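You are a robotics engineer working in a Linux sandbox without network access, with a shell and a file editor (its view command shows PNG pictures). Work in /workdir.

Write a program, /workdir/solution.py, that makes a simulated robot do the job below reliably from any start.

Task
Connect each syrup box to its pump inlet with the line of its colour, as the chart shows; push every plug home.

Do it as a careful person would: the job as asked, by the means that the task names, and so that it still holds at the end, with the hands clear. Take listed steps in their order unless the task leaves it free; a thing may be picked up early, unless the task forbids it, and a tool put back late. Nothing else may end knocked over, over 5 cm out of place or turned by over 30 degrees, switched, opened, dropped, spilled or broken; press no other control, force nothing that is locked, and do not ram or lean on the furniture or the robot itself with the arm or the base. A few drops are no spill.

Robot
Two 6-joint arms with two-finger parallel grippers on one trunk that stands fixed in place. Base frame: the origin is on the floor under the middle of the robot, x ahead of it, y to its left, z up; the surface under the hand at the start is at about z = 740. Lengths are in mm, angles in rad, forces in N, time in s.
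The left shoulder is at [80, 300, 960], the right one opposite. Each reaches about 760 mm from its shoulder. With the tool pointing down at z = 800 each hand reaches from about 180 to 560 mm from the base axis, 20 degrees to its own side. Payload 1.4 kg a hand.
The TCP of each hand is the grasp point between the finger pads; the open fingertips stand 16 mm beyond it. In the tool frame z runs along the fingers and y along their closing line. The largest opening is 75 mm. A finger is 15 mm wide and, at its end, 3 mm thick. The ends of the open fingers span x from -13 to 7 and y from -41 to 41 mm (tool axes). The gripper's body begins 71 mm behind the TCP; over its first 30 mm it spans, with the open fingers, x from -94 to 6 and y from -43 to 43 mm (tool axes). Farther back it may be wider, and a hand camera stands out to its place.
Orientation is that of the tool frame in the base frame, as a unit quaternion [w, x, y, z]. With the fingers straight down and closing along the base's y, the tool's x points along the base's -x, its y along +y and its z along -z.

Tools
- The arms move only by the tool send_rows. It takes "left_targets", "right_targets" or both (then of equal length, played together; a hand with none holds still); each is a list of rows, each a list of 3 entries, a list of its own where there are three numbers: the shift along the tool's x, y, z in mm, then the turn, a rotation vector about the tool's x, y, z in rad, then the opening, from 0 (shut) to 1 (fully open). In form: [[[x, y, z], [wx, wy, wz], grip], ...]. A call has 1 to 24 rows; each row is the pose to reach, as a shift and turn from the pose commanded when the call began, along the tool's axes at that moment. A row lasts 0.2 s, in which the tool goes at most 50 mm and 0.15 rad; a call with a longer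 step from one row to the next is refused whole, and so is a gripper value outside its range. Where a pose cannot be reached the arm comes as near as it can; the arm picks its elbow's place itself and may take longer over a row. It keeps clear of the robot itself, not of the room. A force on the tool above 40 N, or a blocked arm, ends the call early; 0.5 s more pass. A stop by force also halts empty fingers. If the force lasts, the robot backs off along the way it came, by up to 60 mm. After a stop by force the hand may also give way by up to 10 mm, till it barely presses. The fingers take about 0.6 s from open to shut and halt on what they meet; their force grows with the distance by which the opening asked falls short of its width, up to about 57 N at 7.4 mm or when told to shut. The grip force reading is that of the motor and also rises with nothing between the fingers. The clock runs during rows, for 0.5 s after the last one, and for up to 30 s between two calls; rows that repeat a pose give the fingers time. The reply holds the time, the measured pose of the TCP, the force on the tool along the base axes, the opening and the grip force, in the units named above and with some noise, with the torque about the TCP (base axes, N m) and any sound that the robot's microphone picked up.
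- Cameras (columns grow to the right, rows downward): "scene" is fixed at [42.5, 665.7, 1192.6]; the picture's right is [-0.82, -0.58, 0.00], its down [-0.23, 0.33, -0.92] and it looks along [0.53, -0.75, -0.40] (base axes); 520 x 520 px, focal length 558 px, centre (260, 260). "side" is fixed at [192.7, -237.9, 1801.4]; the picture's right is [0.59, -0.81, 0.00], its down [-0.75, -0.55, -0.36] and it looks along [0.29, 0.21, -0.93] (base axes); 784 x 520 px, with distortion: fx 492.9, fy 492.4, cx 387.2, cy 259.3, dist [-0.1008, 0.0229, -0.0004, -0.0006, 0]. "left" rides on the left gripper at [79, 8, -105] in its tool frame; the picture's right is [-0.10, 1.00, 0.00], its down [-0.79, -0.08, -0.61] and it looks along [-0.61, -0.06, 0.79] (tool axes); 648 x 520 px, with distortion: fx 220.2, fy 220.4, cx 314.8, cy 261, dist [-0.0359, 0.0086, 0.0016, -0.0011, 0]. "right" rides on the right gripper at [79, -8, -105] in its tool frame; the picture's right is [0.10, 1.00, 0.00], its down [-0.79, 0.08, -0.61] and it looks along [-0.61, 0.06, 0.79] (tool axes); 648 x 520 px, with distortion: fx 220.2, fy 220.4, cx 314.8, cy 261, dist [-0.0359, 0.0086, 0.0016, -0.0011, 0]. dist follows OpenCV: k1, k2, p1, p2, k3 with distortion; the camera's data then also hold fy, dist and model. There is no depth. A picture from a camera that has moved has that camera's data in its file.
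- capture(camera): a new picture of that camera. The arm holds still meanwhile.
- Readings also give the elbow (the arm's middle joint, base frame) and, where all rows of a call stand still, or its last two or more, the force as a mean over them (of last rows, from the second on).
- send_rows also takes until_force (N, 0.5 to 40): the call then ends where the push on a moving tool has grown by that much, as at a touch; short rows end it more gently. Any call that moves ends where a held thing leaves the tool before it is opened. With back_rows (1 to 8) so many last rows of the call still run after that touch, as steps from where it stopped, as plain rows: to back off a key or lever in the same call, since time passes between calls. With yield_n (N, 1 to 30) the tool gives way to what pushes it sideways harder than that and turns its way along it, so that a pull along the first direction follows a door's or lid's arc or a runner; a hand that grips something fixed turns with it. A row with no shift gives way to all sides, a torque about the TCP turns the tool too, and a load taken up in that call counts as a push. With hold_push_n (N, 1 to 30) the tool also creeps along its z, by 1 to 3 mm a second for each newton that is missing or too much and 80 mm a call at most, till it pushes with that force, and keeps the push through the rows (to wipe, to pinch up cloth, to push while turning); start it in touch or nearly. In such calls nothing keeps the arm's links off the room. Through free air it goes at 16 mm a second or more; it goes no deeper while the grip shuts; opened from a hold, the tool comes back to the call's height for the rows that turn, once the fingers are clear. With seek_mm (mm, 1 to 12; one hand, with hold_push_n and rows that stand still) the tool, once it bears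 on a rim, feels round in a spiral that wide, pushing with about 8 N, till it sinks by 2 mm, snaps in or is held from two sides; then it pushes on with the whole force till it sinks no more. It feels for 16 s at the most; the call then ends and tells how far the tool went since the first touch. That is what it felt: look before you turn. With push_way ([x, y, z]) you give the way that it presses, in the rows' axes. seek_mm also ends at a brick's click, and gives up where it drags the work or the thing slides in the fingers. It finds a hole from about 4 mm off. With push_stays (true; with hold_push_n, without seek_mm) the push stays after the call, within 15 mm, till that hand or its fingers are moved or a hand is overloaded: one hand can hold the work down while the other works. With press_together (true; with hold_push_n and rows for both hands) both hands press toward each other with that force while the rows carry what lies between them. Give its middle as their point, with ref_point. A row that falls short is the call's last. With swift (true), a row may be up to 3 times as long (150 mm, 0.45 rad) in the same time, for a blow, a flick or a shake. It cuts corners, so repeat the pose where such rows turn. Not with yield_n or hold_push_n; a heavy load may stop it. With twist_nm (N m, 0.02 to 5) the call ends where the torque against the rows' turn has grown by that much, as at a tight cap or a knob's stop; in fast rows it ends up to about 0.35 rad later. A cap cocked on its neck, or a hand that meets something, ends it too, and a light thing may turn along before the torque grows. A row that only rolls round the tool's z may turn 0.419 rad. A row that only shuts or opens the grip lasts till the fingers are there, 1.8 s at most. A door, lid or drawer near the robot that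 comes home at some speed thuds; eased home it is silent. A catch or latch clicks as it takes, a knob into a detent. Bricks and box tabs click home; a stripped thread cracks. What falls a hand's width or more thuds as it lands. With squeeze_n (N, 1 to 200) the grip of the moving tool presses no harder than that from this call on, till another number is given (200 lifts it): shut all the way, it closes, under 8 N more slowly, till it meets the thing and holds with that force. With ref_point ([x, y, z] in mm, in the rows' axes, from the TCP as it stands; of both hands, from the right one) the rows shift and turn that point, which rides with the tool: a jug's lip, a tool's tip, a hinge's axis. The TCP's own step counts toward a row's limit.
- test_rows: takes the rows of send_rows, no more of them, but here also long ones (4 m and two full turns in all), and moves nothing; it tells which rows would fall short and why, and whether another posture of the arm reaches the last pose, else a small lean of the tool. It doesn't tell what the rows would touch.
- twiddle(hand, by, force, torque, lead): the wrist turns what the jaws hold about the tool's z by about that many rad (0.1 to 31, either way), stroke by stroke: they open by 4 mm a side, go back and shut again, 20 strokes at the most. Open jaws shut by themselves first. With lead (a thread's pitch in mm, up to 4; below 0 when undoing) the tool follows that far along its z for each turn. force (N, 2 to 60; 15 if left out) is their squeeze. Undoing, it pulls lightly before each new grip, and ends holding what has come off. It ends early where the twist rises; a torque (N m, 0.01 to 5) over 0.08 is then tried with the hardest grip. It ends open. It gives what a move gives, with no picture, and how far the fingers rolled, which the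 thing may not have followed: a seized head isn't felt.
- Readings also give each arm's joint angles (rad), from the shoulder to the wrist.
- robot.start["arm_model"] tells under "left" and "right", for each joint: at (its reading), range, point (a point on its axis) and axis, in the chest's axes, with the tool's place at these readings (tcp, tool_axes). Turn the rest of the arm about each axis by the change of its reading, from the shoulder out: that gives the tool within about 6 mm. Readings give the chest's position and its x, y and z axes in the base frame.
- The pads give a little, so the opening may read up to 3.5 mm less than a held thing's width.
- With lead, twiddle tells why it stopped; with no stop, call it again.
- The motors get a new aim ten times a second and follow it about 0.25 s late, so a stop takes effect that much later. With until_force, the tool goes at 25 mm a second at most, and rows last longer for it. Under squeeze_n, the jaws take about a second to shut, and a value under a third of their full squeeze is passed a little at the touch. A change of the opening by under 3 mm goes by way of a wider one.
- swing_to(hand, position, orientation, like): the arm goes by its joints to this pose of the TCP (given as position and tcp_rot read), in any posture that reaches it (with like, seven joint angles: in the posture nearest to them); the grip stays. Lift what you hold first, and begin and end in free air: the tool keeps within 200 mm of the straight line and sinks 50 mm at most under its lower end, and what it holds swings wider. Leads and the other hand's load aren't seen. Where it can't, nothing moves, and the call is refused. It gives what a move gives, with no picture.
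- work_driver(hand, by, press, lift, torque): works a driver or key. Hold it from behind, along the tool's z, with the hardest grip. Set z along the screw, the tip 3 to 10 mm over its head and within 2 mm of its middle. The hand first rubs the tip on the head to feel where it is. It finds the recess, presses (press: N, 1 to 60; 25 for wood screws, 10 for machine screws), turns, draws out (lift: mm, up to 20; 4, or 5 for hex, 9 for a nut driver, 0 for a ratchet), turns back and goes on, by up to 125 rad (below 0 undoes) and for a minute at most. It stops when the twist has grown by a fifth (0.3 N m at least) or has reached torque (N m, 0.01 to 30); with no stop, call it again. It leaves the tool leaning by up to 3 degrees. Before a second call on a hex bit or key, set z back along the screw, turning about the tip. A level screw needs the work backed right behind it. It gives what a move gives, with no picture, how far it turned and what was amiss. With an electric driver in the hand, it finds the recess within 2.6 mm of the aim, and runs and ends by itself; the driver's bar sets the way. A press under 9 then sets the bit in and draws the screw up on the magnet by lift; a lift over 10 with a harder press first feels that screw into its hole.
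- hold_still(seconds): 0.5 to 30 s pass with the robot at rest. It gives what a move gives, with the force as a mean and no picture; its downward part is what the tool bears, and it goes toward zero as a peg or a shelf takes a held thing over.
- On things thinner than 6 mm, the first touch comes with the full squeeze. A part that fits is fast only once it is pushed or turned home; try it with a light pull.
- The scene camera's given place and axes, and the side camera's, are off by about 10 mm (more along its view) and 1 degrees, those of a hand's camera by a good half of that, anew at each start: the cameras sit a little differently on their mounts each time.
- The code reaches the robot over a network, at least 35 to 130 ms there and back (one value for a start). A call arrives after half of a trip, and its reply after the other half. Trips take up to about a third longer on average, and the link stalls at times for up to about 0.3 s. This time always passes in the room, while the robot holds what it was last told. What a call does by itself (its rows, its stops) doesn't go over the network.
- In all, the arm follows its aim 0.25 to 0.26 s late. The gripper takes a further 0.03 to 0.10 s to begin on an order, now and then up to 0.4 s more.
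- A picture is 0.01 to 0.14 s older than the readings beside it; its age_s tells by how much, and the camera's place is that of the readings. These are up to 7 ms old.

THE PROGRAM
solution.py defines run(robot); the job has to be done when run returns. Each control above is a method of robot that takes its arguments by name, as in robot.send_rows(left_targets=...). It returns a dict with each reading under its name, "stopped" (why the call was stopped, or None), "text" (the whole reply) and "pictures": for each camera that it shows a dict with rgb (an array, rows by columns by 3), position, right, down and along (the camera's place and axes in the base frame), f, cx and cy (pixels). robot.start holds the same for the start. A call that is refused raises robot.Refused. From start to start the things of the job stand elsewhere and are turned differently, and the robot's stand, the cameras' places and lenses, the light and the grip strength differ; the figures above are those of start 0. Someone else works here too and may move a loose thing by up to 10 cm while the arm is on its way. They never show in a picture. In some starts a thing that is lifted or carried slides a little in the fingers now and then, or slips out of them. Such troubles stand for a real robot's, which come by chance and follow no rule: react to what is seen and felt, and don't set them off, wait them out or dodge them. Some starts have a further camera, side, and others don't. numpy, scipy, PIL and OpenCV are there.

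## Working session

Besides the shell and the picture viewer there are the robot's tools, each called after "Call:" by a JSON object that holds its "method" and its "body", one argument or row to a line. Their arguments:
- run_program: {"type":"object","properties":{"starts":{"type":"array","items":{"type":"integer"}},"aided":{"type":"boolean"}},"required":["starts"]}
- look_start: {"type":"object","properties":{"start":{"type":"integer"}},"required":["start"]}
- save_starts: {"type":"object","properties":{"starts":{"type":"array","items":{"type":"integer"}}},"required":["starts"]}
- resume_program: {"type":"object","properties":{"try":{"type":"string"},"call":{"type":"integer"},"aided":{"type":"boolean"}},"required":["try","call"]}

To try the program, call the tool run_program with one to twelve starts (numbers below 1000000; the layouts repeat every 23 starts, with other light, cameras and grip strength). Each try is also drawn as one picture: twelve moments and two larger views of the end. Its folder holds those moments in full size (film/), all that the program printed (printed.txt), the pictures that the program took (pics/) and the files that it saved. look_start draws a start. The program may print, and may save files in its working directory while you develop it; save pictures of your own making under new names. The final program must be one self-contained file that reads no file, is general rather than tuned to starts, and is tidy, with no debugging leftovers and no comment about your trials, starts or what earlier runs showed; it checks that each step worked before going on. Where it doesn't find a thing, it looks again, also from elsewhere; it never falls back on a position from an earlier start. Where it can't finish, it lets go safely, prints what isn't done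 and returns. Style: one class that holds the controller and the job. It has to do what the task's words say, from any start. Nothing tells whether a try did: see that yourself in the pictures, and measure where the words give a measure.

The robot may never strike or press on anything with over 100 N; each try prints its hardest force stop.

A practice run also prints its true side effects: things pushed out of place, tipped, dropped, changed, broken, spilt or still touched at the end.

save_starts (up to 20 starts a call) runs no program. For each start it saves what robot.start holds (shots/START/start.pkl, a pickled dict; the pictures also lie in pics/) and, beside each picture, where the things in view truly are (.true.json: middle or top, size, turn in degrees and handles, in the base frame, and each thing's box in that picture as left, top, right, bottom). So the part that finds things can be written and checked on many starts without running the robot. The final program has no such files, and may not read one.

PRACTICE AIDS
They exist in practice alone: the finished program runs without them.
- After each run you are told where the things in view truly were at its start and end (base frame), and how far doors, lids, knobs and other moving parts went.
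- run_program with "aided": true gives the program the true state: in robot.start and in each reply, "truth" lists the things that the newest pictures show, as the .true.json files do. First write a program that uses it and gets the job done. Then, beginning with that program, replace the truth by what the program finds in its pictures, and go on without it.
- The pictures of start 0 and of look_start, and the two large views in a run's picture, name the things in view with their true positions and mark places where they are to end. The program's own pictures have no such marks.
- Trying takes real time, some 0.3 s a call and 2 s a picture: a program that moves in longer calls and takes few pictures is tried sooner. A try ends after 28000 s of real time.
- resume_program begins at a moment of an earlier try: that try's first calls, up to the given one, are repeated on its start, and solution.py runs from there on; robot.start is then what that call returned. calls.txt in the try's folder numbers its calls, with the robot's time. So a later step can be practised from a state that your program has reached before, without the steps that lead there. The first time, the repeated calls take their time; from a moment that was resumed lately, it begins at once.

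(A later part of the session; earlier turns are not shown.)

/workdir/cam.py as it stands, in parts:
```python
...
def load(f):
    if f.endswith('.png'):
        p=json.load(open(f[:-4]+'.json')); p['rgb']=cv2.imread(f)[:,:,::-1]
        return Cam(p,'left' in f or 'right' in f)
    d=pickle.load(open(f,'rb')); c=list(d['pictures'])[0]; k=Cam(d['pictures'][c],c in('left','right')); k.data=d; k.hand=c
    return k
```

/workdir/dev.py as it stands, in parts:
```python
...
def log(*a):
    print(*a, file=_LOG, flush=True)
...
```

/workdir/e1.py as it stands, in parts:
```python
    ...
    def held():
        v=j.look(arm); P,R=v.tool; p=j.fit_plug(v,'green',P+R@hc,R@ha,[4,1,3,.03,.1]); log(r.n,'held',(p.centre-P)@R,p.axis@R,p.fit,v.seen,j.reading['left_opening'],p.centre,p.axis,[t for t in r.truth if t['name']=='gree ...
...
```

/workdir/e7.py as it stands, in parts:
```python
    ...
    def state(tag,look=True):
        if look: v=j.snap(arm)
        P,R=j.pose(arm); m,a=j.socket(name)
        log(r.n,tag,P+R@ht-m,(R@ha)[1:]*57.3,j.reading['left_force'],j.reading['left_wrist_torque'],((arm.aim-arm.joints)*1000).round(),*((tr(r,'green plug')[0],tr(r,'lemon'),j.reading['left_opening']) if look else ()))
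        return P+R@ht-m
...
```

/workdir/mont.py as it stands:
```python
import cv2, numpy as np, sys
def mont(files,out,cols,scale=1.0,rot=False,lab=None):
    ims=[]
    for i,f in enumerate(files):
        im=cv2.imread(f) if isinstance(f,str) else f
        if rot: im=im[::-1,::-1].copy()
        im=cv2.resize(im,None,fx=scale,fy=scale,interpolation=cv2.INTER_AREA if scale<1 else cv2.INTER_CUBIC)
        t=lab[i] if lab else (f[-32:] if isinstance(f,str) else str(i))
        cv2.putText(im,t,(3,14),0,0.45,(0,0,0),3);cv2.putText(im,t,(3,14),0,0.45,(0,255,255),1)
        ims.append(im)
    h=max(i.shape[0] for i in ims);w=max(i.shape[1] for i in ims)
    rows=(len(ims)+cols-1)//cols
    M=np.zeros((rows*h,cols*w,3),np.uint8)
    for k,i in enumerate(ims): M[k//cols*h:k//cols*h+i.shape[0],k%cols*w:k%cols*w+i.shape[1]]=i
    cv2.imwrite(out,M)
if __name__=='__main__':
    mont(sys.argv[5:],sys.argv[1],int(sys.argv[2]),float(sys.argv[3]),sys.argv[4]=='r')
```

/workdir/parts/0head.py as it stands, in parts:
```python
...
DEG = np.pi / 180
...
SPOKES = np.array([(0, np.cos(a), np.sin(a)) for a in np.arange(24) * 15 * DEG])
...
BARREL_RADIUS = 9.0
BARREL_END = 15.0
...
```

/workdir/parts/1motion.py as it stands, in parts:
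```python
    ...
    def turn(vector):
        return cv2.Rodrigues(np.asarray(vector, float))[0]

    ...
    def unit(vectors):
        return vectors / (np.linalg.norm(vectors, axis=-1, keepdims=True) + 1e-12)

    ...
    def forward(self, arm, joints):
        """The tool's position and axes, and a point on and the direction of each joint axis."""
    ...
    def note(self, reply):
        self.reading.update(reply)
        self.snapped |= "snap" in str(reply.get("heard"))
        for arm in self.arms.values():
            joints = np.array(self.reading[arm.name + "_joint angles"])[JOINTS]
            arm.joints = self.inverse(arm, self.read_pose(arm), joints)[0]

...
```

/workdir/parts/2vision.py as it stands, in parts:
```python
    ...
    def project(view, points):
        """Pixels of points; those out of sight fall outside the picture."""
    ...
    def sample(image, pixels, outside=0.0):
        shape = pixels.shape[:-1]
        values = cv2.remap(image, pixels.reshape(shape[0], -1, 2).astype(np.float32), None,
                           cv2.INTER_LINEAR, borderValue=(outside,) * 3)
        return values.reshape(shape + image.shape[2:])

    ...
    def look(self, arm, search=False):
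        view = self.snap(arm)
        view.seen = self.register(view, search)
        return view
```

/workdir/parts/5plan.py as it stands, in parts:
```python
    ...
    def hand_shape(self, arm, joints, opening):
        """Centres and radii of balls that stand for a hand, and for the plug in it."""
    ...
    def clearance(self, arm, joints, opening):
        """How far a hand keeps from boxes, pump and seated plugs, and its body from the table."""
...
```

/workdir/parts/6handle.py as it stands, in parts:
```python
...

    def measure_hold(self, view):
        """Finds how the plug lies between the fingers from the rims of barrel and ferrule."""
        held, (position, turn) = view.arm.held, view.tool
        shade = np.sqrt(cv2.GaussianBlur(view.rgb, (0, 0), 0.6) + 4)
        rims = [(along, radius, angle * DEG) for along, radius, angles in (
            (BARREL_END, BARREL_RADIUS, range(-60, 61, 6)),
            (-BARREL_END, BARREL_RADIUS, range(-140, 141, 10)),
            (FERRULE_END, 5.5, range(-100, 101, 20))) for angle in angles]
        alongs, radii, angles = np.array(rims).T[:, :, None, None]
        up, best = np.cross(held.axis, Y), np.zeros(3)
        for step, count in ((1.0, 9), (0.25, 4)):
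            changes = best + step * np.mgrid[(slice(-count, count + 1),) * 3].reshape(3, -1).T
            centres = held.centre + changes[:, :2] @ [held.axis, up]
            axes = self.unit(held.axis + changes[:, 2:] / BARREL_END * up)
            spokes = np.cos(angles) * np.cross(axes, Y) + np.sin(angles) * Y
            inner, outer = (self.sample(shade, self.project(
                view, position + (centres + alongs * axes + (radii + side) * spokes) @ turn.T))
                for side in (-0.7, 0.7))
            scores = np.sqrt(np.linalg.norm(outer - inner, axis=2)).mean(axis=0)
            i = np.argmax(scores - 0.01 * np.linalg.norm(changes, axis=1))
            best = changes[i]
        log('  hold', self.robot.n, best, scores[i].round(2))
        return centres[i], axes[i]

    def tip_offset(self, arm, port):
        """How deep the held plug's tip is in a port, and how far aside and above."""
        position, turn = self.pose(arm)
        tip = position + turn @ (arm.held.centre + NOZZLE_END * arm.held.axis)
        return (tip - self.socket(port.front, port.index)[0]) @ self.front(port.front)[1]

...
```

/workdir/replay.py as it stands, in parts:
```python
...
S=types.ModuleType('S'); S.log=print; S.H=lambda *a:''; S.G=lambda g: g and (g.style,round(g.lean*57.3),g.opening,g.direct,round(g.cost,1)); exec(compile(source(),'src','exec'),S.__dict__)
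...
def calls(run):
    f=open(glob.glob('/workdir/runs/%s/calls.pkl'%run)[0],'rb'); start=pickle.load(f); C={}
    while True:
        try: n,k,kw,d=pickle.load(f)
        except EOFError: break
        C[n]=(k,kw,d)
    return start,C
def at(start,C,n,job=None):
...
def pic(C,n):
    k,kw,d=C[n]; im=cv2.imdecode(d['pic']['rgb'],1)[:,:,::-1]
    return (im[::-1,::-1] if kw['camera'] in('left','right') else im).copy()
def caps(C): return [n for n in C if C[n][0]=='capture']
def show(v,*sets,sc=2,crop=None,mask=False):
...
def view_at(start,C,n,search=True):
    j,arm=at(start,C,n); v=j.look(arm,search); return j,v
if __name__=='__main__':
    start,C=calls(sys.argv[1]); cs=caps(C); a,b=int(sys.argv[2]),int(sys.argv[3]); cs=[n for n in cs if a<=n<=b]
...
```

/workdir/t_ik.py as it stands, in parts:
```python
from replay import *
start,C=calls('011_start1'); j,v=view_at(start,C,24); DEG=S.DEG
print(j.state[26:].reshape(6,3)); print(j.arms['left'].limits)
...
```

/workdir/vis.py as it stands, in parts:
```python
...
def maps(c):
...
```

Call:
{"method": "run_program", "body": {
  "starts": [0,1,3],
  "aided": true
}}

```text
start 0: the program ran to its end; ended at 281 s after 164 calls; force stops 0; side effects: none; picture: runs/012_start0/film.png
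truly, at the start (base frame, mm): red line middle [415.0, -178.0, 744.0]; red plug middle [417.0, 124.0, 749.0], turned 179.0 degrees; red plug middle [415.0, -480.0, 749.0], turned 0.0 degrees; yellow line middle [448.0, -157.0, 747.0]; yellow plug middle [480.0, 135.0, 749.0], turned -13.0 degrees; yellow plug middle [472.0, -451.0, 749.0], turned -180.0 degrees; blue line middle [329.0, -71.0, 744.0]; blue plug middle [328.0, 231.0, 749.0], turned 8.0 degrees; blue plug middle [330.0, -373.0, 749.0], turned 3.0 degrees; orange line middle [494.0, -58.0, 744.0]; orange plug middle [497.0, 243.0, 749.0], turned 2.0 degrees; orange plug middle [463.0, -357.0, 749.0], turned -26.0 degrees; green line middle [480.0, -22.0, 745.0]; green plug middle [445.0, 275.0, 749.0], turned -1.0 degrees; green plug middle [512.0, -319.0, 749.0], turned -174.0 degrees; cola syrup box middle [600.0, 290.0, 807.0], turned -90.0 degrees
truly, at the end (base frame, mm): red line middle [386.0, -109.0, 747.0]; red plug middle [387.0, 104.0, 750.0], turned -81.0 degrees; red plug middle [463.0, -29.0, 749.0], turned -171.0 degrees; yellow line middle [372.0, 31.0, 749.0]; yellow plug middle [428.0, 326.0, 749.0], turned -21.0 degrees; yellow plug middle [356.0, -260.0, 749.0], turned -150.0 degrees; blue line middle [322.0, -70.0, 749.0]; blue plug middle [329.0, 220.0, 749.0], turned 178.0 degrees; blue plug middle [455.0, -261.0, 751.0], turned 55.0 degrees; orange line middle [339.0, -105.0, 749.0]; orange plug middle [354.0, 182.0, 749.0], turned -19.0 degrees; orange plug middle [422.0, -389.0, 749.0], turned -161.0 degrees; green line middle [377.0, -294.0, 751.0]; green plug middle [441.0, -117.0, 749.0], turned 84.0 degrees; green plug middle [446.0, -572.0, 749.0], turned 14.0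 degrees; tonic syrup box middle [620.0, -235.0, 807.0], turned -90.0 degrees

start 1: the program ran to its end; ended at 249 s after 143 calls; force stops 0; side effects: none; picture: runs/012_start1/film.png
truly, at the start (base frame, mm): red line middle [416.0, 26.0, 744.0]; red plug middle [420.0, 324.0, 749.0], turned 165.0 degrees; red plug middle [383.0, -270.0, 749.0], turned -17.0 degrees; yellow line middle [496.0, 115.0, 744.0]; yellow plug middle [492.0, 418.0, 749.0], turned 1.0 degrees; yellow plug middle [498.0, -186.0, 749.0], turned -180.0 degrees; blue line middle [331.0, 138.0, 744.0]; blue plug middle [324.0, 440.0, 749.0], turned 9.0 degrees; blue plug middle [338.0, -164.0, 749.0], turned 4.0 degrees; orange line middle [433.0, 233.0, 744.0]; orange plug middle [417.0, 535.0, 749.0], turned 3.0 degrees; orange plug middle [446.0, -69.0, 749.0], turned -178.0 degrees; green line middle [421.0, 135.0, 747.0]; green plug middle [398.0, 429.0, 749.0], turned 170.0 degrees; green plug middle [528.0, -144.0, 749.0], turned 18.0 degrees; ginger syrup box middle [617.0, -295.0, 807.0], turned -91.0 degrees
truly, at the end (base frame, mm): red line middle [410.0, -10.0, 744.0]; red plug middle [330.0, 170.0, 754.0], turned -114.0 degrees; red plug middle [378.0, -303.0, 749.0], turned 4.0 degrees; yellow line middle [487.0, 248.0, 747.0]; yellow plug middle [453.0, 511.0, 749.0], turned 32.0 degrees; yellow plug middle [371.0, 11.0, 749.0], turned -175.0 degrees; blue line middle [233.0, -31.0, 666.0]; blue plug middle [352.0, -10.0, 749.0], turned 58.0 degrees; blue plug middle [323.0, -150.0, 754.0], turned -134.0 degrees; orange line middle [399.0, 125.0, 750.0]; orange plug middle [459.0, 179.0, 750.0], turned 124.0 degrees; orange plug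 middle [427.0, -79.0, 749.0], turned -5.0 degrees; green line middle [407.0, 93.0, 754.0]; green plug middle [386.0, 147.0, 757.0], turned 118.0 degrees; green plug middle [491.0, -130.0, 749.0], turned -3.0 degrees; ginger syrup box middle [617.0, -295.0, 807.0], turned -91.0 degrees

start 3: the program ran to its end; ended at 289 s after 166 calls; force stops 0; side effects: none; picture: runs/012_start3/film.png
truly, at the start (base frame, mm): red line middle [420.0, -184.0, 744.0]; red plug middle [411.0, 118.0, 749.0], turned -178.0 degrees; red plug middle [432.0, -485.0, 749.0], turned 3.0 degrees; yellow line middle [500.0, -112.0, 744.0]; yellow plug middle [497.0, 190.0, 749.0], turned 1.0 degrees; yellow plug middle [502.0, -414.0, 749.0], turned 180.0 degrees; blue line middle [363.0, -218.0, 744.0]; blue plug middle [356.0, 84.0, 749.0], turned -179.0 degrees; blue plug middle [377.0, -520.0, 749.0], turned 4.0 degrees; orange line middle [450.0, -88.0, 744.0]; orange plug middle [451.0, 214.0, 749.0], turned 0.0 degrees; orange plug middle [447.0, -390.0, 749.0], turned 179.0 degrees; green line middle [414.0, -59.0, 746.0]; green plug middle [397.0, 236.0, 749.0], turned 178.0 degrees; green plug middle [527.0, -329.0, 749.0], turned 29.0 degrees; syrup pump unit middle [620.0, -38.0, 800.0], turned -90.0 degrees
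truly, at the end (base frame, mm): red line middle [375.0, -104.0, 751.0]; red plug middle [399.0, 109.0, 749.0], turned 20.0 degrees; red plug middle [421.0, -160.0, 750.0], turned 81.0 degrees; yellow line middle [478.0, 13.0, 747.0]; yellow plug middle [463.0, 278.0, 749.0], turned 27.0 degrees; yellow plug middle [341.0, -226.0, 751.0], turned 171.0 degrees; blue line middle [241.0, -258.0, 694.0]; blue plug middle [373.0, -270.0, 749.0], turned 71.0 degrees; blue plug middle [374.0, -292.0, 749.0], turned 95.0 degrees; orange line middle [446.0, -153.0, 745.0]; orange plug middle [351.0, 130.0, 749.0], turned 13.0 degrees; orange plug middle [467.0, -448.0, 749.0], turned 179.0 degrees; green line middle [298.0, -279.0, 732.0]; green plug middle [365.0, -80.0, 749.0], turned -79.0 degrees; green plug middle [462.0, -493.0, 749.0], turned -117.0 degrees; syrup pump unit middle [620.0, -38.0, 800.0], turned -90.0 degrees
```

```bash
cd /workdir; grep -v '^   ?' runs/012_start0/log.txt | cut -c1-200 | head -70
```

```text
[[ 521.84  289.8     0.09]
 [ 541.77  160.     -0.22]
 [ 541.91 -234.72    0.08]
 [ 541.91 -359.64    0.12]
 [ 542.16 -485.2     0.48]
 [ 541.83  -37.45   -0.01]]
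HANDLE 32 45.0 yellow pump ('right', 1, 40) lean0 o33 direct 0.0
 hover 34 {'orange', 'green'} [ 470.61 -452.3   746.37] [ 0.02 -1.   -0.02] 1.41 0.94 ('right', 1, 40) lean0 o33 direct 0.0
  hoses 99 33 -1.5
  down 36 [-1.79  0.95  1.34] [-1.0, 0.8, 1.8]
  width 16.7
 present 40 {'blue', 'yellow', 'pump', 'orange', 'red'} [542.39 -36.92  -0.  ] held [-8.14  0.   18.91] 41.2 true-est [-2.33 -0.67  3.46] yaw -25.0/-0.5 tilt 70/111.0
  hold 40 [-1.    0.75  0.5 ] 1.29
 INSERT FAILED 40
 put_down 40 (array([ 432.41, -120.  ,  749.  ]), array([1., 0., 0.])) 16.4
#45   ~ heard: thud
HANDLE 49 75.7 orange pump ('left', 1, 40) lean-10 o26 direct 0.8
 hover 51 {'red', 'yellow'} [501.77 245.54 745.89] [ 0.03  1.   -0.02] 1.32 0.92 ('left', 1, 40) lean-10 o26 direct 0.8
  hoses 99 26 0.23648177666930326
#53   ~ the left forearm leant on something, up to 4 N
  down 53 [1.02 1.54 3.04] [-5.6, 1.7, 1.7]
#54   ~ the left forearm leant on something, up to 5 N
  width 15.9
#55   ~ the left forearm leant on something, up to 6 N
 present 57 {'blue', 'yellow', 'pump', 'orange', 'red'} [542.15 -37.01   0.  ] held [-3.34 -0.   20.33] 41.6 true-est [ 2.11 -1.4   3.19] yaw 135.0/-0.1 tilt 69/112.3
  hold 57 [0.5  2.   0.25] 1.31
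 INSERT FAILED 57
 put_down 57 (array([382.34, 160.  , 749.  ]), array([1., 0., 0.])) 15.9
HANDLE 66 107.3 yellow yellow ('left', 1, 40) lean0 o33 direct 0.0
 hover 68 {'red', 'yellow'} [469.38 186.73 747.31] [ 0.52  0.85 -0.06] 1.17 0.71 ('left', 1, 40) lean0 o33 direct 0.0
  hoses 99 33 -1.5
  down 70 [ 0.42 -0.98  1.4 ] [0.8, -0.6, 3.4]
  width 16.5
 present 74 {'pump', 'red', 'yellow'} [542.74 160.08  -0.  ] held [-7.34  0.   17.11] 43.5 true-est [ 1.46 -0.41  1.71] yaw 155.0/-0.6 tilt 70/112.0
  hold 74 [-10.  -1.  -4.] 1.35
 INSERT FAILED 74
 put_down 74 (array([457.59, 320.  , 749.  ]), array([1., 0., 0.])) 16.5
HANDLE 83 136.1 green green ('right', 1, 40) lean0 o33 direct 0.0
 hover 85 {'orange', 'blue', 'green'} [ 474.56 -311.9   745.48] [ 0.37 -0.93  0.01] 1.42 0.94 ('right', 1, 40) lean0 o33 direct 0.0
  hoses 99 33 -1.5
  down 87 [ 0.93 -1.92  1.82] [-0.5, 0.8, 5.2]
  width 16.3
 present 91 {'pump', 'orange', 'blue', 'green'} [ 542.92 -484.16    0.01] held [-5.13  0.   18.31] 39.5 true-est [ 1.63 -1.48  4.36] yaw 113.0/-0.6 tilt 67/112.5
  hold 91 [1.   2.25 0.  ] 1.54
 INSERT FAILED 91
 put_down 91 (array([ 457.55, -540.  ,  749.  ]), array([1., 0., 0.])) 16.3
HANDLE 100 165.8 red pump ('right', 1, 40) lean0 o33 direct 0.0
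 hover 102 {'orange', 'green'} [ 415.45 -491.31  744.93] [ 0.05 -1.    0.01] 1.42 0.96 ('right', 1, 40) lean0 o33 direct 0.0
  hoses 99 33 -1.5
  down 104 [-2.52 -0.5   1.51] [-0.6, 0.5, 4.1]
  width 16.1
 present 109 {'blue', 'yellow', 'pump', 'orange', 'red'} [542.05 -37.29   0.  ] held [-7.04 -0.   20.1 ] 39.4 true-est [-0.84  0.07  5.08] yaw 9.0/-0.1 tilt 68/111.3
  hold 109 [-0.25 -1.   -3.  ] 1.44
 INSERT FAILED 109
 put_down 109 (array([457.24, -60.  , 749.  ]), array([1., 0., 0.])) 16.0
HANDLE 118 198.1 green pump ('right', 1, 40) lean0 o33 direct 0.0
 hover 120 {'pump', 'red', 'yellow'} [395.48  12.33 747.03] [ 0.1   1.   -0.02] 1.41 0.88 ('right', 1, 40) lean0 o33 direct 0.0
  hoses 10 26 6.0
  down 122 [ 0.99 -0.7   2.23] [1.1, 0.8, 1.0]
  width 16.3
 present 126 {'pump', 'orange', 'blue', 'yellow'} [542.38 -38.59  -0.  ] held [-0.95  0.   23.15] 41.4 true-est [-0.1   0.07  2.56] yaw 91.0/0.3 tilt 69/111.8
  hold 126 [-0.25  0.25  0.25] 1.44
 INSERT FAILED 126
 put_down 126 (array([ 432.18, -140.  ,  749.  ]), array([1., 0., 0.])) 16.3
HANDLE 135 226.9 red pump ('right', 1, 40) lean0 o33 direct 0.0
 hover 137 set() [463.92 -34.77 746.23] [-0.3   0.95  0.  ] 1.46 0.96 ('right', 1, 40) lean-10 o33 direct 0.3
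  hoses 99 33 0.23648177666930326
  down 139 [-2.43 -0.1   3.4 ] [-4.5, -1.9, 3.8]
  width 16.8
 present 143 {'blue', 'yellow', 'pump', 'orange', 'red'} [542.15 -36.95  -0.  ] held [-6.62  0.   21.26] 39.9 true-est [-2.68 -1.38  3.71] yaw -101.0/-0.4 tilt 69/111.5
```

```bash
cd /workdir && grep -h '~\|STOP\|FAILED$\|failed' runs/012_start*/log.txt | cut -c1-150; cat > t_a.py <<'E'
from replay import *
start,C=calls('012_start0')
j,arm=at(start,C,51); j.look(arm); j.note(C[53][2])
c,r=j.hand_shape(arm,arm.joints,26); print(j.clearance(arm,arm.joints,26)); print(np.c_[c,r][-6:]); print(j.forward(arm,arm.joints)[2],arm.joints)
ims=[];lab=[]
for s in (0,1,3):
    start,C=calls('012_start%d'%s); cs=caps(C)
    sc=[n for n in cs if C[n][2]['job'] and pickle.loads(C[n][2]['job'])['arms'][C[n][1]['camera']].opening==75]
    for n in sc[-2:]: ims.append(pic(C,n)[150:]); lab.append('%d %d'%(s,n))
mont(ims,'tmp/a.jpg',2,1.1,lab=lab)
E
python3 t_a.py; ls runs/012_start0/film
```

```text
#45   ~ heard: thud
#53   ~ the left forearm leant on something, up to 4 N
#54   ~ the left forearm leant on something, up to 5 N
#55   ~ the left forearm leant on something, up to 6 N
 PICK FAILED
#131   ~ left hand out of reach, approached as far as the arm can: row 20 (row 20: the arm would meet the robot's body; short by 12.0 mm and 0.017 rad
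#133   ~ left hand out of reach, approached as far as the arm can: row 1 (row 1: the arm would meet the robot's body; short by 18.0 mm and 0.07 rad)
#134   ~ left hand out of reach, approached as far as the arm can: row 1 (row 1: the arm would meet the robot's body; short by 7.0 mm and 0.0 rad)
 PICK FAILED
look_from failed
 PICK FAILED
3.416420967596821
[[468.94 156.84 911.7   36.  ]
 [474.41 179.96 884.66  36.  ]
 [481.39 101.49 786.36  26.  ]
 [485.   135.52 815.53  12.  ]
 [492.4  148.48 909.56  32.  ]
 [520.56 138.45 906.98  32.  ]]
[[  60.12  299.98  919.  ]
 [  78.91  293.13  959.9 ]
 [ 274.56  222.39 1122.44]
 [ 474.02  150.16  986.03]
 [ 505.43  138.8   909.08]
 [ 474.45  175.1   886.1 ]] [0.35 0.91 1.47 0.84 2.3  1.99]
00_0s.png
01_19s.png
02_39s.png
03_65s.png
04_81s.png
05_98s.png
06_119s.png
07_140s.png
08_166s.png
09_207s.png
10_247s.png
11_281s.png
```

View /workdir/tmp/a.jpg

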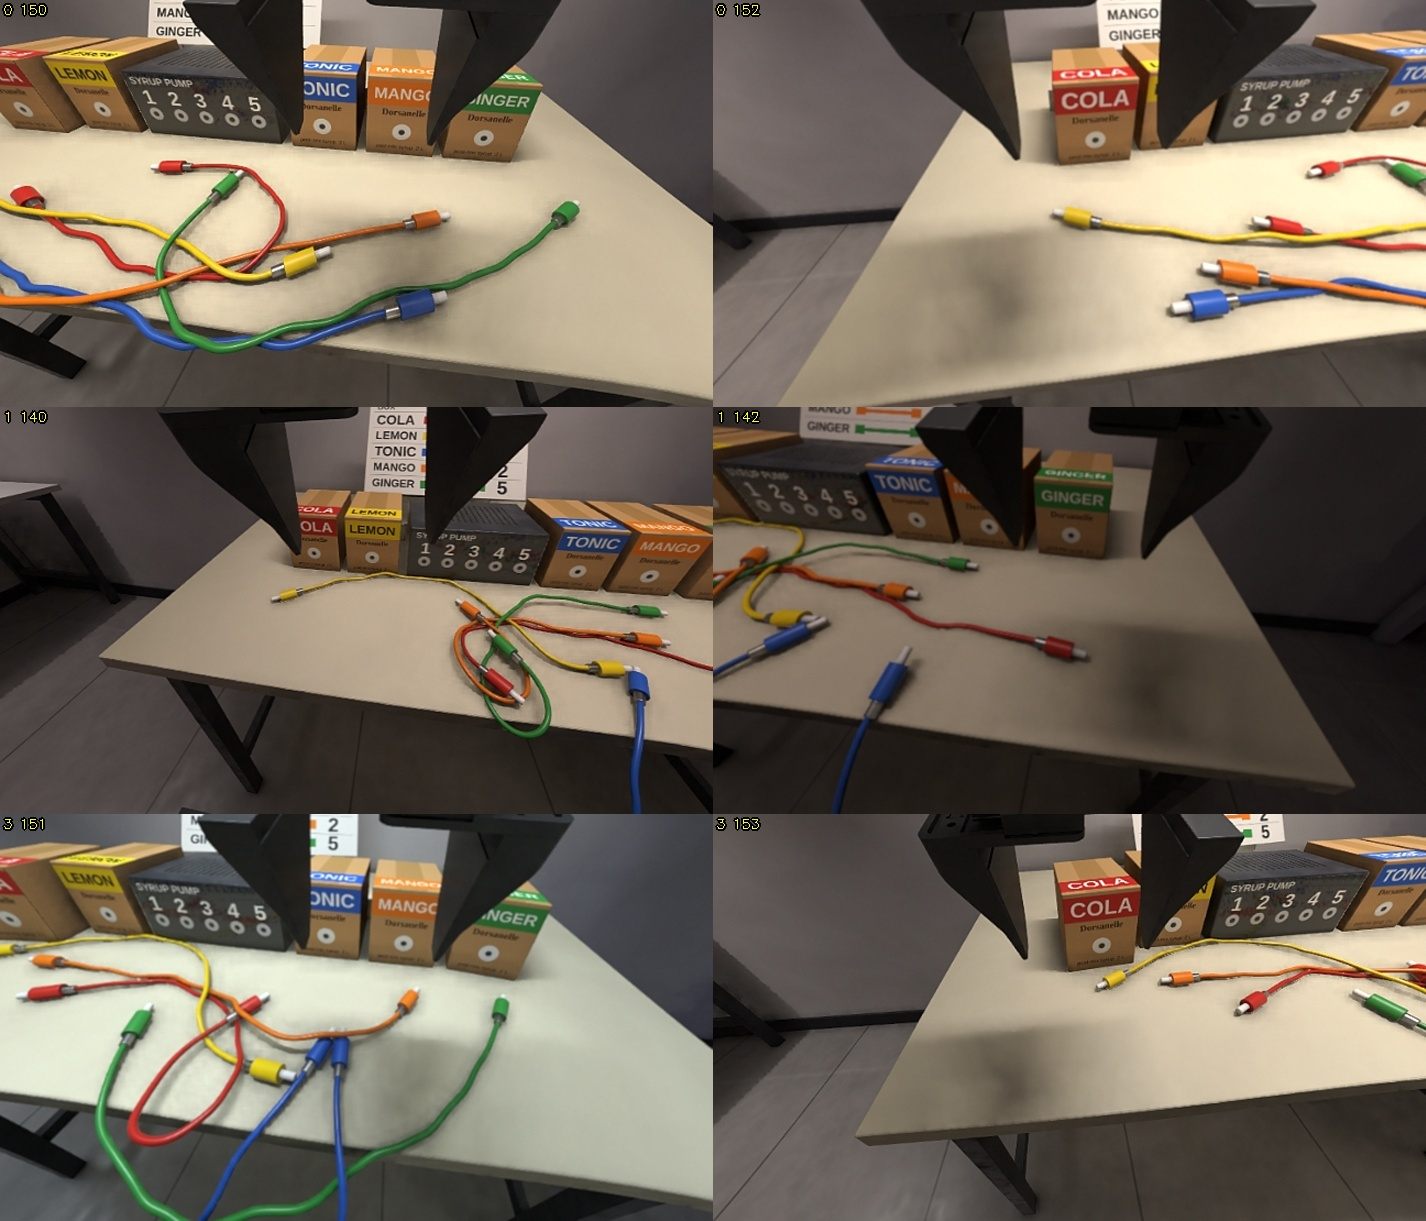

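```bash
cd /workdir && for s in 1 3; do grep -v '^   ?\|INSERT\|put_down' runs/012_start$s/log.txt | sed 's/{[^}]*}//; s/set()//' | cut -c1-150 | tail -n +7 | grep -v '  down\|hoses 99'; done
```

```text
HANDLE 32 44.4 yellow yellow ('left', 1, 40) lean0 o33 direct 0.0
 hover 34  [466.43 415.69 738.76] [-0.01  1.   -0.09] 1.07 0.77 ('left', 1, 40) lean0 o33 direct 0.0
  width 0.0
 PICK FAILED
HANDLE 44 65.5 blue pump ('left', 1, 40) lean0 o33 direct 0.0
 hover 46  [305.1  440.39 746.25] [-0.03  1.    0.02] 1.42 0.92 ('left', 1, 40) lean0 o33 direct 0.0
  width 16.7
 present 52  [532.24 162.91   0.01] held [-6.15  0.   20.18] 39.5 true-est [9.8  2.35 6.54] yaw -169.0/1.9 tilt 69/110.3
  hold 52 [-1.25  2.75  0.  ] 1.43
HANDLE 61 98.0 yellow pump ('left', 1, 40) lean10 o33 direct 0.3
 hover 64  [ 488.44 -174.35  742.53] [ 0.04 -1.   -0.08] 1.22 0.85 ('left', 1, 40) lean10 o33 direct 0.3
  width 15.7
 present 70  [532.67 163.8    0.01] held [-0.75 -0.   22.28] 44.6 true-est [11.27 -0.38  0.16] yaw 19.0/0.6 tilt 74/111.7
  hold 70 [ 1.75 -1.25  1.25] 1.55
HANDLE 79 132.1 yellow yellow ('left', 1, 40) lean-10 o33 direct 0.3
 hover 81  [446.32 486.02 744.3 ] [-0.42  0.91 -0.03] 1.17 0.83 ('left', 1, 40) lean-10 o33 direct 0.3
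  width 16.4
 present 87  [529.31 360.01   0.01] held [-4.56 -0.   20.35] 41.9 true-est [14.66  0.99  3.17] yaw -92.0/1.5 tilt 71/111.3
  hold 87 [0.   0.75 1.  ] 1.43
HANDLE 96 163.3 orange pump ('left', 1, 40) lean0 o33 direct 0.0
 hover 98  [393.84 538.85 746.53] [-0.06  1.    0.  ] 1.38 0.94 ('left', 1, 40) lean0 o33 direct 0.0
  width 16.8
 present 104  [531.65 162.76   0.02] held [-7.5  -0.   18.59] 40.1 true-est [8.05 0.98 4.9 ] yaw -158.0/1.5 tilt 69/111.6
  hold 104 [-2.    0.75  0.25] 1.37
HANDLE 113 193.2 green pump ('left', 1, 40) lean0 o33 direct 0.0
 hover 115  [377.71 435.06 745.82] [ 0.21  0.98 -0.01] 1.41 0.92 ('left', 1, 40) lean0 o33 direct 0.0
  width 16.4
 present 121  [532.44 162.1    0.01] held [-5.92  0.   19.2 ] 40.7 true-est [7.58 1.45 6.6 ] yaw -152.0/1.7 tilt 69/111.0
  hold 121 [0.   2.25 0.  ] 1.35
HANDLE 130 223.4 blue blue ('left', 1, 40) lean0 o33 direct 0.0
#131   ~ left hand out of reach, approached as far as the arm can: row 20 (row 20: the arm would meet the robot's body; short by 12.0 mm and 0.017 rad
 hover 132  [ 318.09 -152.55  751.82] [ 0.98 -0.06  0.17] 1.25 0.85 ('left', 1, 40) lean0 o33 direct 0.0
#133   ~ left hand out of reach, approached as far as the arm can: row 1 (row 1: the arm would meet the robot's body; short by 18.0 mm and 0.07 rad)
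#134   ~ left hand out of reach, approached as far as the arm can: row 1 (row 1: the arm would meet the robot's body; short by 7.0 mm and 0.0 rad)
  width 0.0
 PICK FAILED
look_from failed
HANDLE 142 243.7 blue pump ('left', 1, 40) lean0 o33 direct 0.0
 PICK FAILED
END 248.5 [('red', 'red'), ('red', 'pump'), ('yellow', 'yellow'), ('yellow', 'pump'), ('blue', 'blue'), ('blue', 'pump'), ('orange', 'orange'), ('oran
HANDLE 32 46.7 yellow pump ('right', 1, 40) lean10 o33 direct 0.3
 hover 34  [ 508.04 -423.21  745.42] [-0.01 -1.   -0.01] 1.33 0.83 ('right', 1, 40) lean10 o33 direct 0.3
  width 16.5
 present 40  [554.08 -45.41  -0.01] held [-3.47 -0.   20.48] 41.2 true-est [-14.31   5.82   5.01] yaw 2.0/-0.9 tilt 69/111.6
  hold 40 [-1.    0.75  0.25] 1.25
HANDLE 49 80.1 red pump ('right', 1, 40) lean0 o33 direct 0.0
 hover 51  [ 437.15 -495.94  744.11] [ 0.02 -1.    0.  ] 1.36 0.98 ('right', 1, 40) lean0 o33 direct 0.0
  width 16.3
 present 57  [555.09 -45.36  -0.01] held [-5.81  0.   20.47] 40.0 true-est [-15.57   6.34   6.93] yaw 24.0/-1.3 tilt 69/111.1
  hold 57 [-4.25  2.75  0.  ] 1.33
HANDLE 66 113.1 blue pump ('right', 1, 40) lean0 o33 direct 0.0
 hover 68  [366.57  80.66 744.81] [-0.01  1.   -0.01] 1.32 0.83 ('right', 1, 40) lean0 o33 direct 0.0
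  hoses 11 26 6.0
  width 16.7
 present 74  [555.4  -46.81  -0.02] held [-3.74  0.   23.7 ] 40.5 true-est [-15.08   7.34   4.95] yaw 149.0/-0.6 tilt 69/111.1
  hold 74 [-0.5   1.75  0.  ] 1.33
HANDLE 83 144.7 green green ('right', 1, 40) lean0 o26 direct 0.5
 hover 85  [ 528.21 -326.18  744.01] [ 0.52 -0.85  0.02] 1.22 0.71 ('right', 1, 40) lean20 o33 direct 0.7
 hover 87  [ 527.62 -324.05  746.07] [ 0.51 -0.86  0.  ] 1.42 0.92 ('right', 1, 40) lean20 o33 direct 0.7
  width 16.7
 present 93  [ 540.08 -499.88   -0.15] held [-2.36 -0.   20.45] 40.5 true-est [-7.16  7.74  3.16] yaw -28.0/-9.1 tilt 68/111.9
  hold 93 [-0.25 -0.75  0.25] 1.73
HANDLE 102 174.7 green pump ('right', 1, 40) lean0 o33 direct 0.0
 hover 104  [385.32  57.37 745.55] [-0.  1. -0.] 1.39 0.92 ('right', 1, 40) lean0 o33 direct 0.0
  width 16.8
 present 110  [554.   -48.16  -0.02] held [-6.47  0.   19.42] 40.4 true-est [-9.64  8.28  4.47] yaw 167.0/-0.3 tilt 69/111.6
  hold 110 [0.   2.   0.25] 1.41
HANDLE 119 205.4 blue blue ('right', 1, 40) lean0 o33 direct 0.0
 hover 121  [ 361.18 -470.13  745.51] [ 0.95 -0.3  -0.01] 1.34 0.79 ('right', 1, 40) lean0 o33 direct 0.0
  width 16.4
 present 127  [ 550.31 -244.39   -0.02] held [-5.3   0.   19.71] 41.2 true-est [-7.31  6.83  5.21] yaw 42.0/-0.8 tilt 70/111.1
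  hold 127 [0.  3.  0.5] 1.53
HANDLE 136 232.5 orange orange ('right', 1, 40) lean0 o33 direct 0.0
 hover 138  [ 451.07 -399.53  745.11] [-0.01 -1.   -0.01] 1.22 0.77 ('right', 1, 40) lean0 o33 direct 0.0
  width 16.7
 present 144  [ 548.3  -369.39   -0.01] held [-5.68 -0.   19.07] 40.5 true-est [-4.3   7.24  3.82] yaw -19.0/-0.6 tilt 69/112.0
  hold 144 [0. 2. 0.] 1.41
HANDLE 153 261.8 orange pump ('right', 1, 40) lean0 o33 direct 0.0
 hover 156  [466.38 176.55 745.24] [-0.01  1.   -0.01] 1.32 0.79 ('right', 1, 40) lean0 o33 direct 0.0
  width 16.6
 present 162  [553.5  -46.8   -0.02] held [-4.68  0.   19.79] 40.9 true-est [-12.06   7.36   5.53] yaw -157.0/-0.4 tilt 69/111.6
  hold 162 [-1.    2.75  0.25] 1.24
END 289.2 [('red', 'red'), ('red', 'pump'), ('yellow', 'yellow'), ('yellow', 'pump'), ('blue', 'blue'), ('blue', 'pump'), ('orange', 'orange'), ('oran
```

View /workdir/runs/012_start0/film.png

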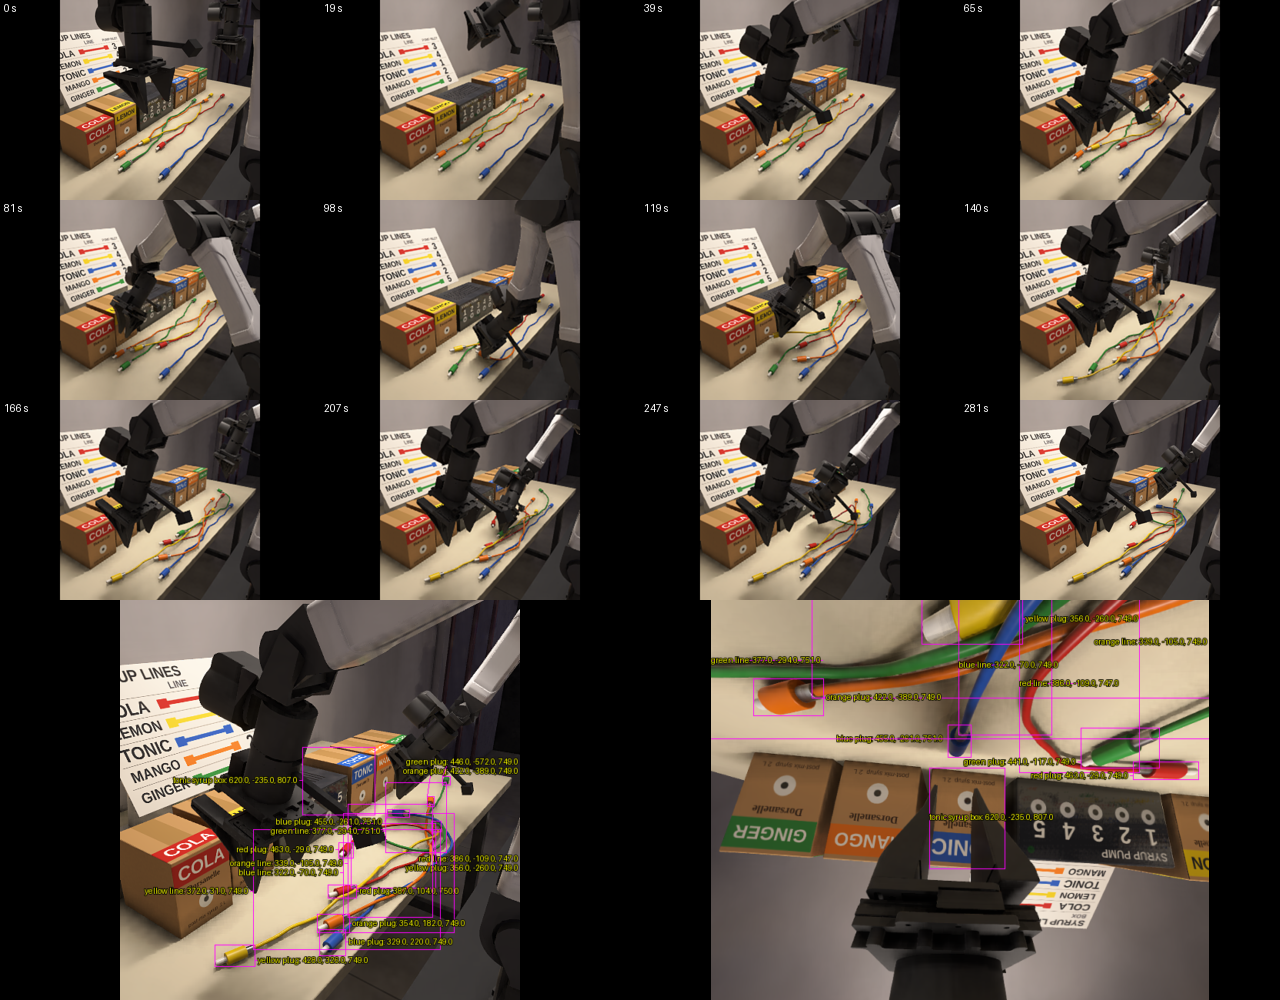

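```bash
cd /workdir && cat > t_hold.py <<'E'
from replay import *
import re
ims=[];lab=[]
S.log=lambda *a: None
for run in sys.argv[1:]:
    start,C=calls(run)
    for n in map(int,re.findall(r'present (\d+)',open(glob.glob('runs/'+run)[0]+'/log.txt').read())):
        j,v=view_at(start,C,n); c,a=j.measure_hold(v); P,R=v.tool
        up=np.cross(a,S.Y); sp=S.SPOKES[:,1:]@[S.Y,up]
        pts=np.vstack([c+al*a+r*sp for al,r in((15,9),(-15,9),(-27,5.5))])@R.T+P
        q=j.project(v,P+R@c).astype(int); v.rgb=255*(v.rgb/255).clip(0,1)**.7
        ims.append(show(v,pts[::2],sc=3,crop=(q[0]-35,q[1]-40,q[0]+35,q[1]+45))); lab.append('%s %d'%(run[-2:],n))
mont(ims,'tmp/a.jpg',8,1,lab=lab)
E
python3 t_hold.py 012_start0 012_start1 012_start3
```

```text
(no output)
```

View /workdir/tmp/a.jpg

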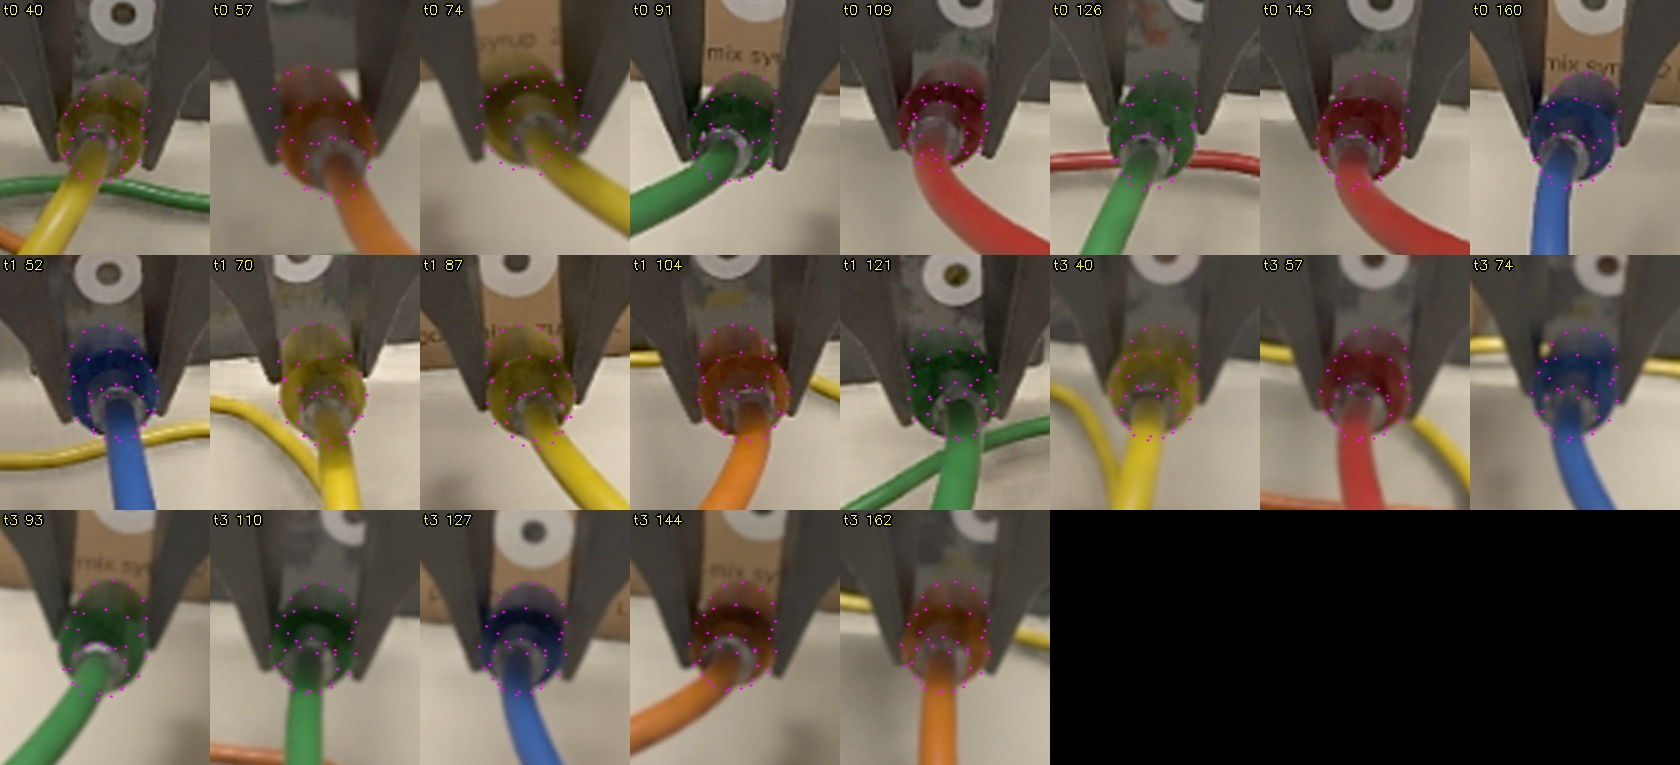

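```bash
cd /workdir && cat > t_hold2.py <<'E'
from replay import *
import re,os
S.log=lambda *a: None
def data(runs,pat=r'(?:present|gap \d+) (\d+)'):
    D=[]
    for run in runs:
        f='tmp/hold_%s.pkl'%run
        if not os.path.exists(f):
            start,C=calls(run); d=[]
            for n in map(int,re.findall(pat,open('runs/'+run+'/log.txt').read())):
                j,v=view_at(start,C,n); P,R=v.tool; h=v.arm.held
                F=j.state[26:].reshape(6,3); row=545 if np.median(F[:,0])>520 else 495
                c=P+R@h.centre; hd=F[5,2]; hd=np.median(F[:,2])
                res=F[:,0]+hd*F[:,1]; ok=np.abs(res-np.median(res))<3; k=np.flatnonzero(ok)[np.abs(F[ok,1]-c[1]).argmin()]
                fx=F[k,0]-hd*(c[1]-F[k,1])
                T=[t for t in C[n][2].get('truth',[]) if t['name']==h.colour+' plug']
                if not T: continue
                t=min(T,key=lambda t:np.linalg.norm(t['centre']-c))
                v.true=np.array([t['centre'][0]-row+fx,t['centre'][2],t['tilt']]); v.maps={'grey':v.maps['grey']}; v.tag='%s %d'%(run[9:],n); del v.hand,v.hidden
                d.append(v)
            pickle.dump(d,open(f,'wb'))
        D+=pickle.load(open(f,'rb'))
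    return D
if __name__=='__main__':
    D=data(sys.argv[1:]); start,C=calls('011_start1'); j,_=at(start,C,6); ims=[];lab=[];E=[]
    for v in D:
        c,a=j.measure_hold(v); P,R=v.tool; w=P+R@(c+2*a); e=[w[0]-v.true[0],w[2]-v.true[1],90-abs(np.degrees(np.arcsin((R@a)[2])))-v.true[2],c[1]]; E.append(e)
        up=np.cross(a,S.Y); sp=S.SPOKES[:,1:]@[S.Y,up]
        pts=np.vstack([c+al*a+r*sp for al,r in((15,9),(-15,9))])@R.T+P
        q=j.project(v,P+R@c).astype(int); v.rgb=np.repeat((np.log(v.maps['grey']+6)-1.8)[...,None]*70,3,2)
        ims.append(show(v,pts[::2],sc=3,crop=(q[0]-35,q[1]-40,q[0]+35,q[1]+35))); lab.append(v.tag+' %.0f %.1f %.0f'%tuple(e[:3]))
    E=np.array(E); print(E.T.round(1)); print(np.median(E,0),E.std(0))
    mont(ims[:40],'tmp/a.jpg',8,1,lab=lab)
E
python3 - <<'E'
p='/workdir/parts/6handle.py'; s=open(p).read()
a=s.index('    def measure_hold'); b=s.index('    def tip_offset')
s=s[:a]+'''    def measure_hold(self, view):
        """Finds how the plug lies between the fingers from its barrel's two rims."""
        held, (position, turn) = view.arm.held, view.tool
        paleness = np.log(view.maps["grey"] + 12)
        front, rear = np.arange(-63, 64, 6), np.r_[-150:-95:6, -90:91:12, 96:151:6]
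        angles = np.r_[front, rear][:, None, None] * DEG
        alongs = np.repeat((BARREL_END, -BARREL_END), (len(front), len(rear)))[:, None, None]
        frame, best = np.array([held.axis, Y, np.cross(held.axis, Y)]), np.zeros(4)
        for step, counts in ((0.8, (5, 1, 9, 6)), (0.4, (2,) * 4), (0.15, (2,) * 4)):
            grid = np.mgrid[tuple(slice(-count, count + 1) for count in counts)]
            changes = best + grid.reshape(4, -1).T * step * [2, 1, 1, 1]
            centres = held.centre * [1, 0, 1] + changes[:, :3] @ frame
            axes = self.unit(held.axis + changes[:, 3:] / BARREL_END * frame[2])
            spokes = np.cos(angles) * np.cross(axes, Y) + np.sin(angles) * Y
            inner, outer = (self.sample(paleness, self.project(
                view, position + (centres + alongs * axes + radius * spokes) @ turn.T))
                for radius in (BARREL_RADIUS - 1.1, BARREL_RADIUS + 0.3))
            scores = np.tanh((outer - inner) / 0.8).mean(axis=0)
            i = np.argmax(scores - 0.003 * np.linalg.norm(changes, axis=1))
            best = changes[i]
        log('  hold', self.robot.n, best, scores[i].round(2))
        return centres[i], axes[i]

'''+s[b:]
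open(p,'w').write(s)
E
time python3 t_hold2.py 012_start0 012_start1 012_start3
```

```text
[[  5.2   2.2  -8.9   1.5  -0.5  -0.7   2.2   1.    2.3   4.4   3.9   6.3   1.8   5.7   3.2   0.9   4.3   1.9   3.    0.5   2.3]
 [ -6.6  -1.4   1.7  -1.8  -3.6   0.7  -5.4  -5.6  -6.1  -3.6  -4.2  -4.9  -2.7  -4.   -6.9  -5.   -3.1  -5.4  -5.7  -4.2  -5.5]
 [-10.1  -1.3 -12.1  -0.  -10.8  -1.7 -11.6 -11.5 -10.5   1.   -0.2   1.5  -1.5   1.5 -11.2 -12.2   1.6 -11.1 -10.7 -11.6 -10.6]
 [  0.6  -0.4  -1.2   0.2   0.2   0.2   0.2   0.6   0.   -0.2  -0.2  -0.2  -0.2   0.4   0.6   0.2   0.2   0.2   0.4   0.2   0.2]]
[  2.23  -4.21 -10.46   0.15] [3.05 2.21 5.66 0.39]
real	0m4.270s
user	0m4.093s
sys	0m0.458s
```

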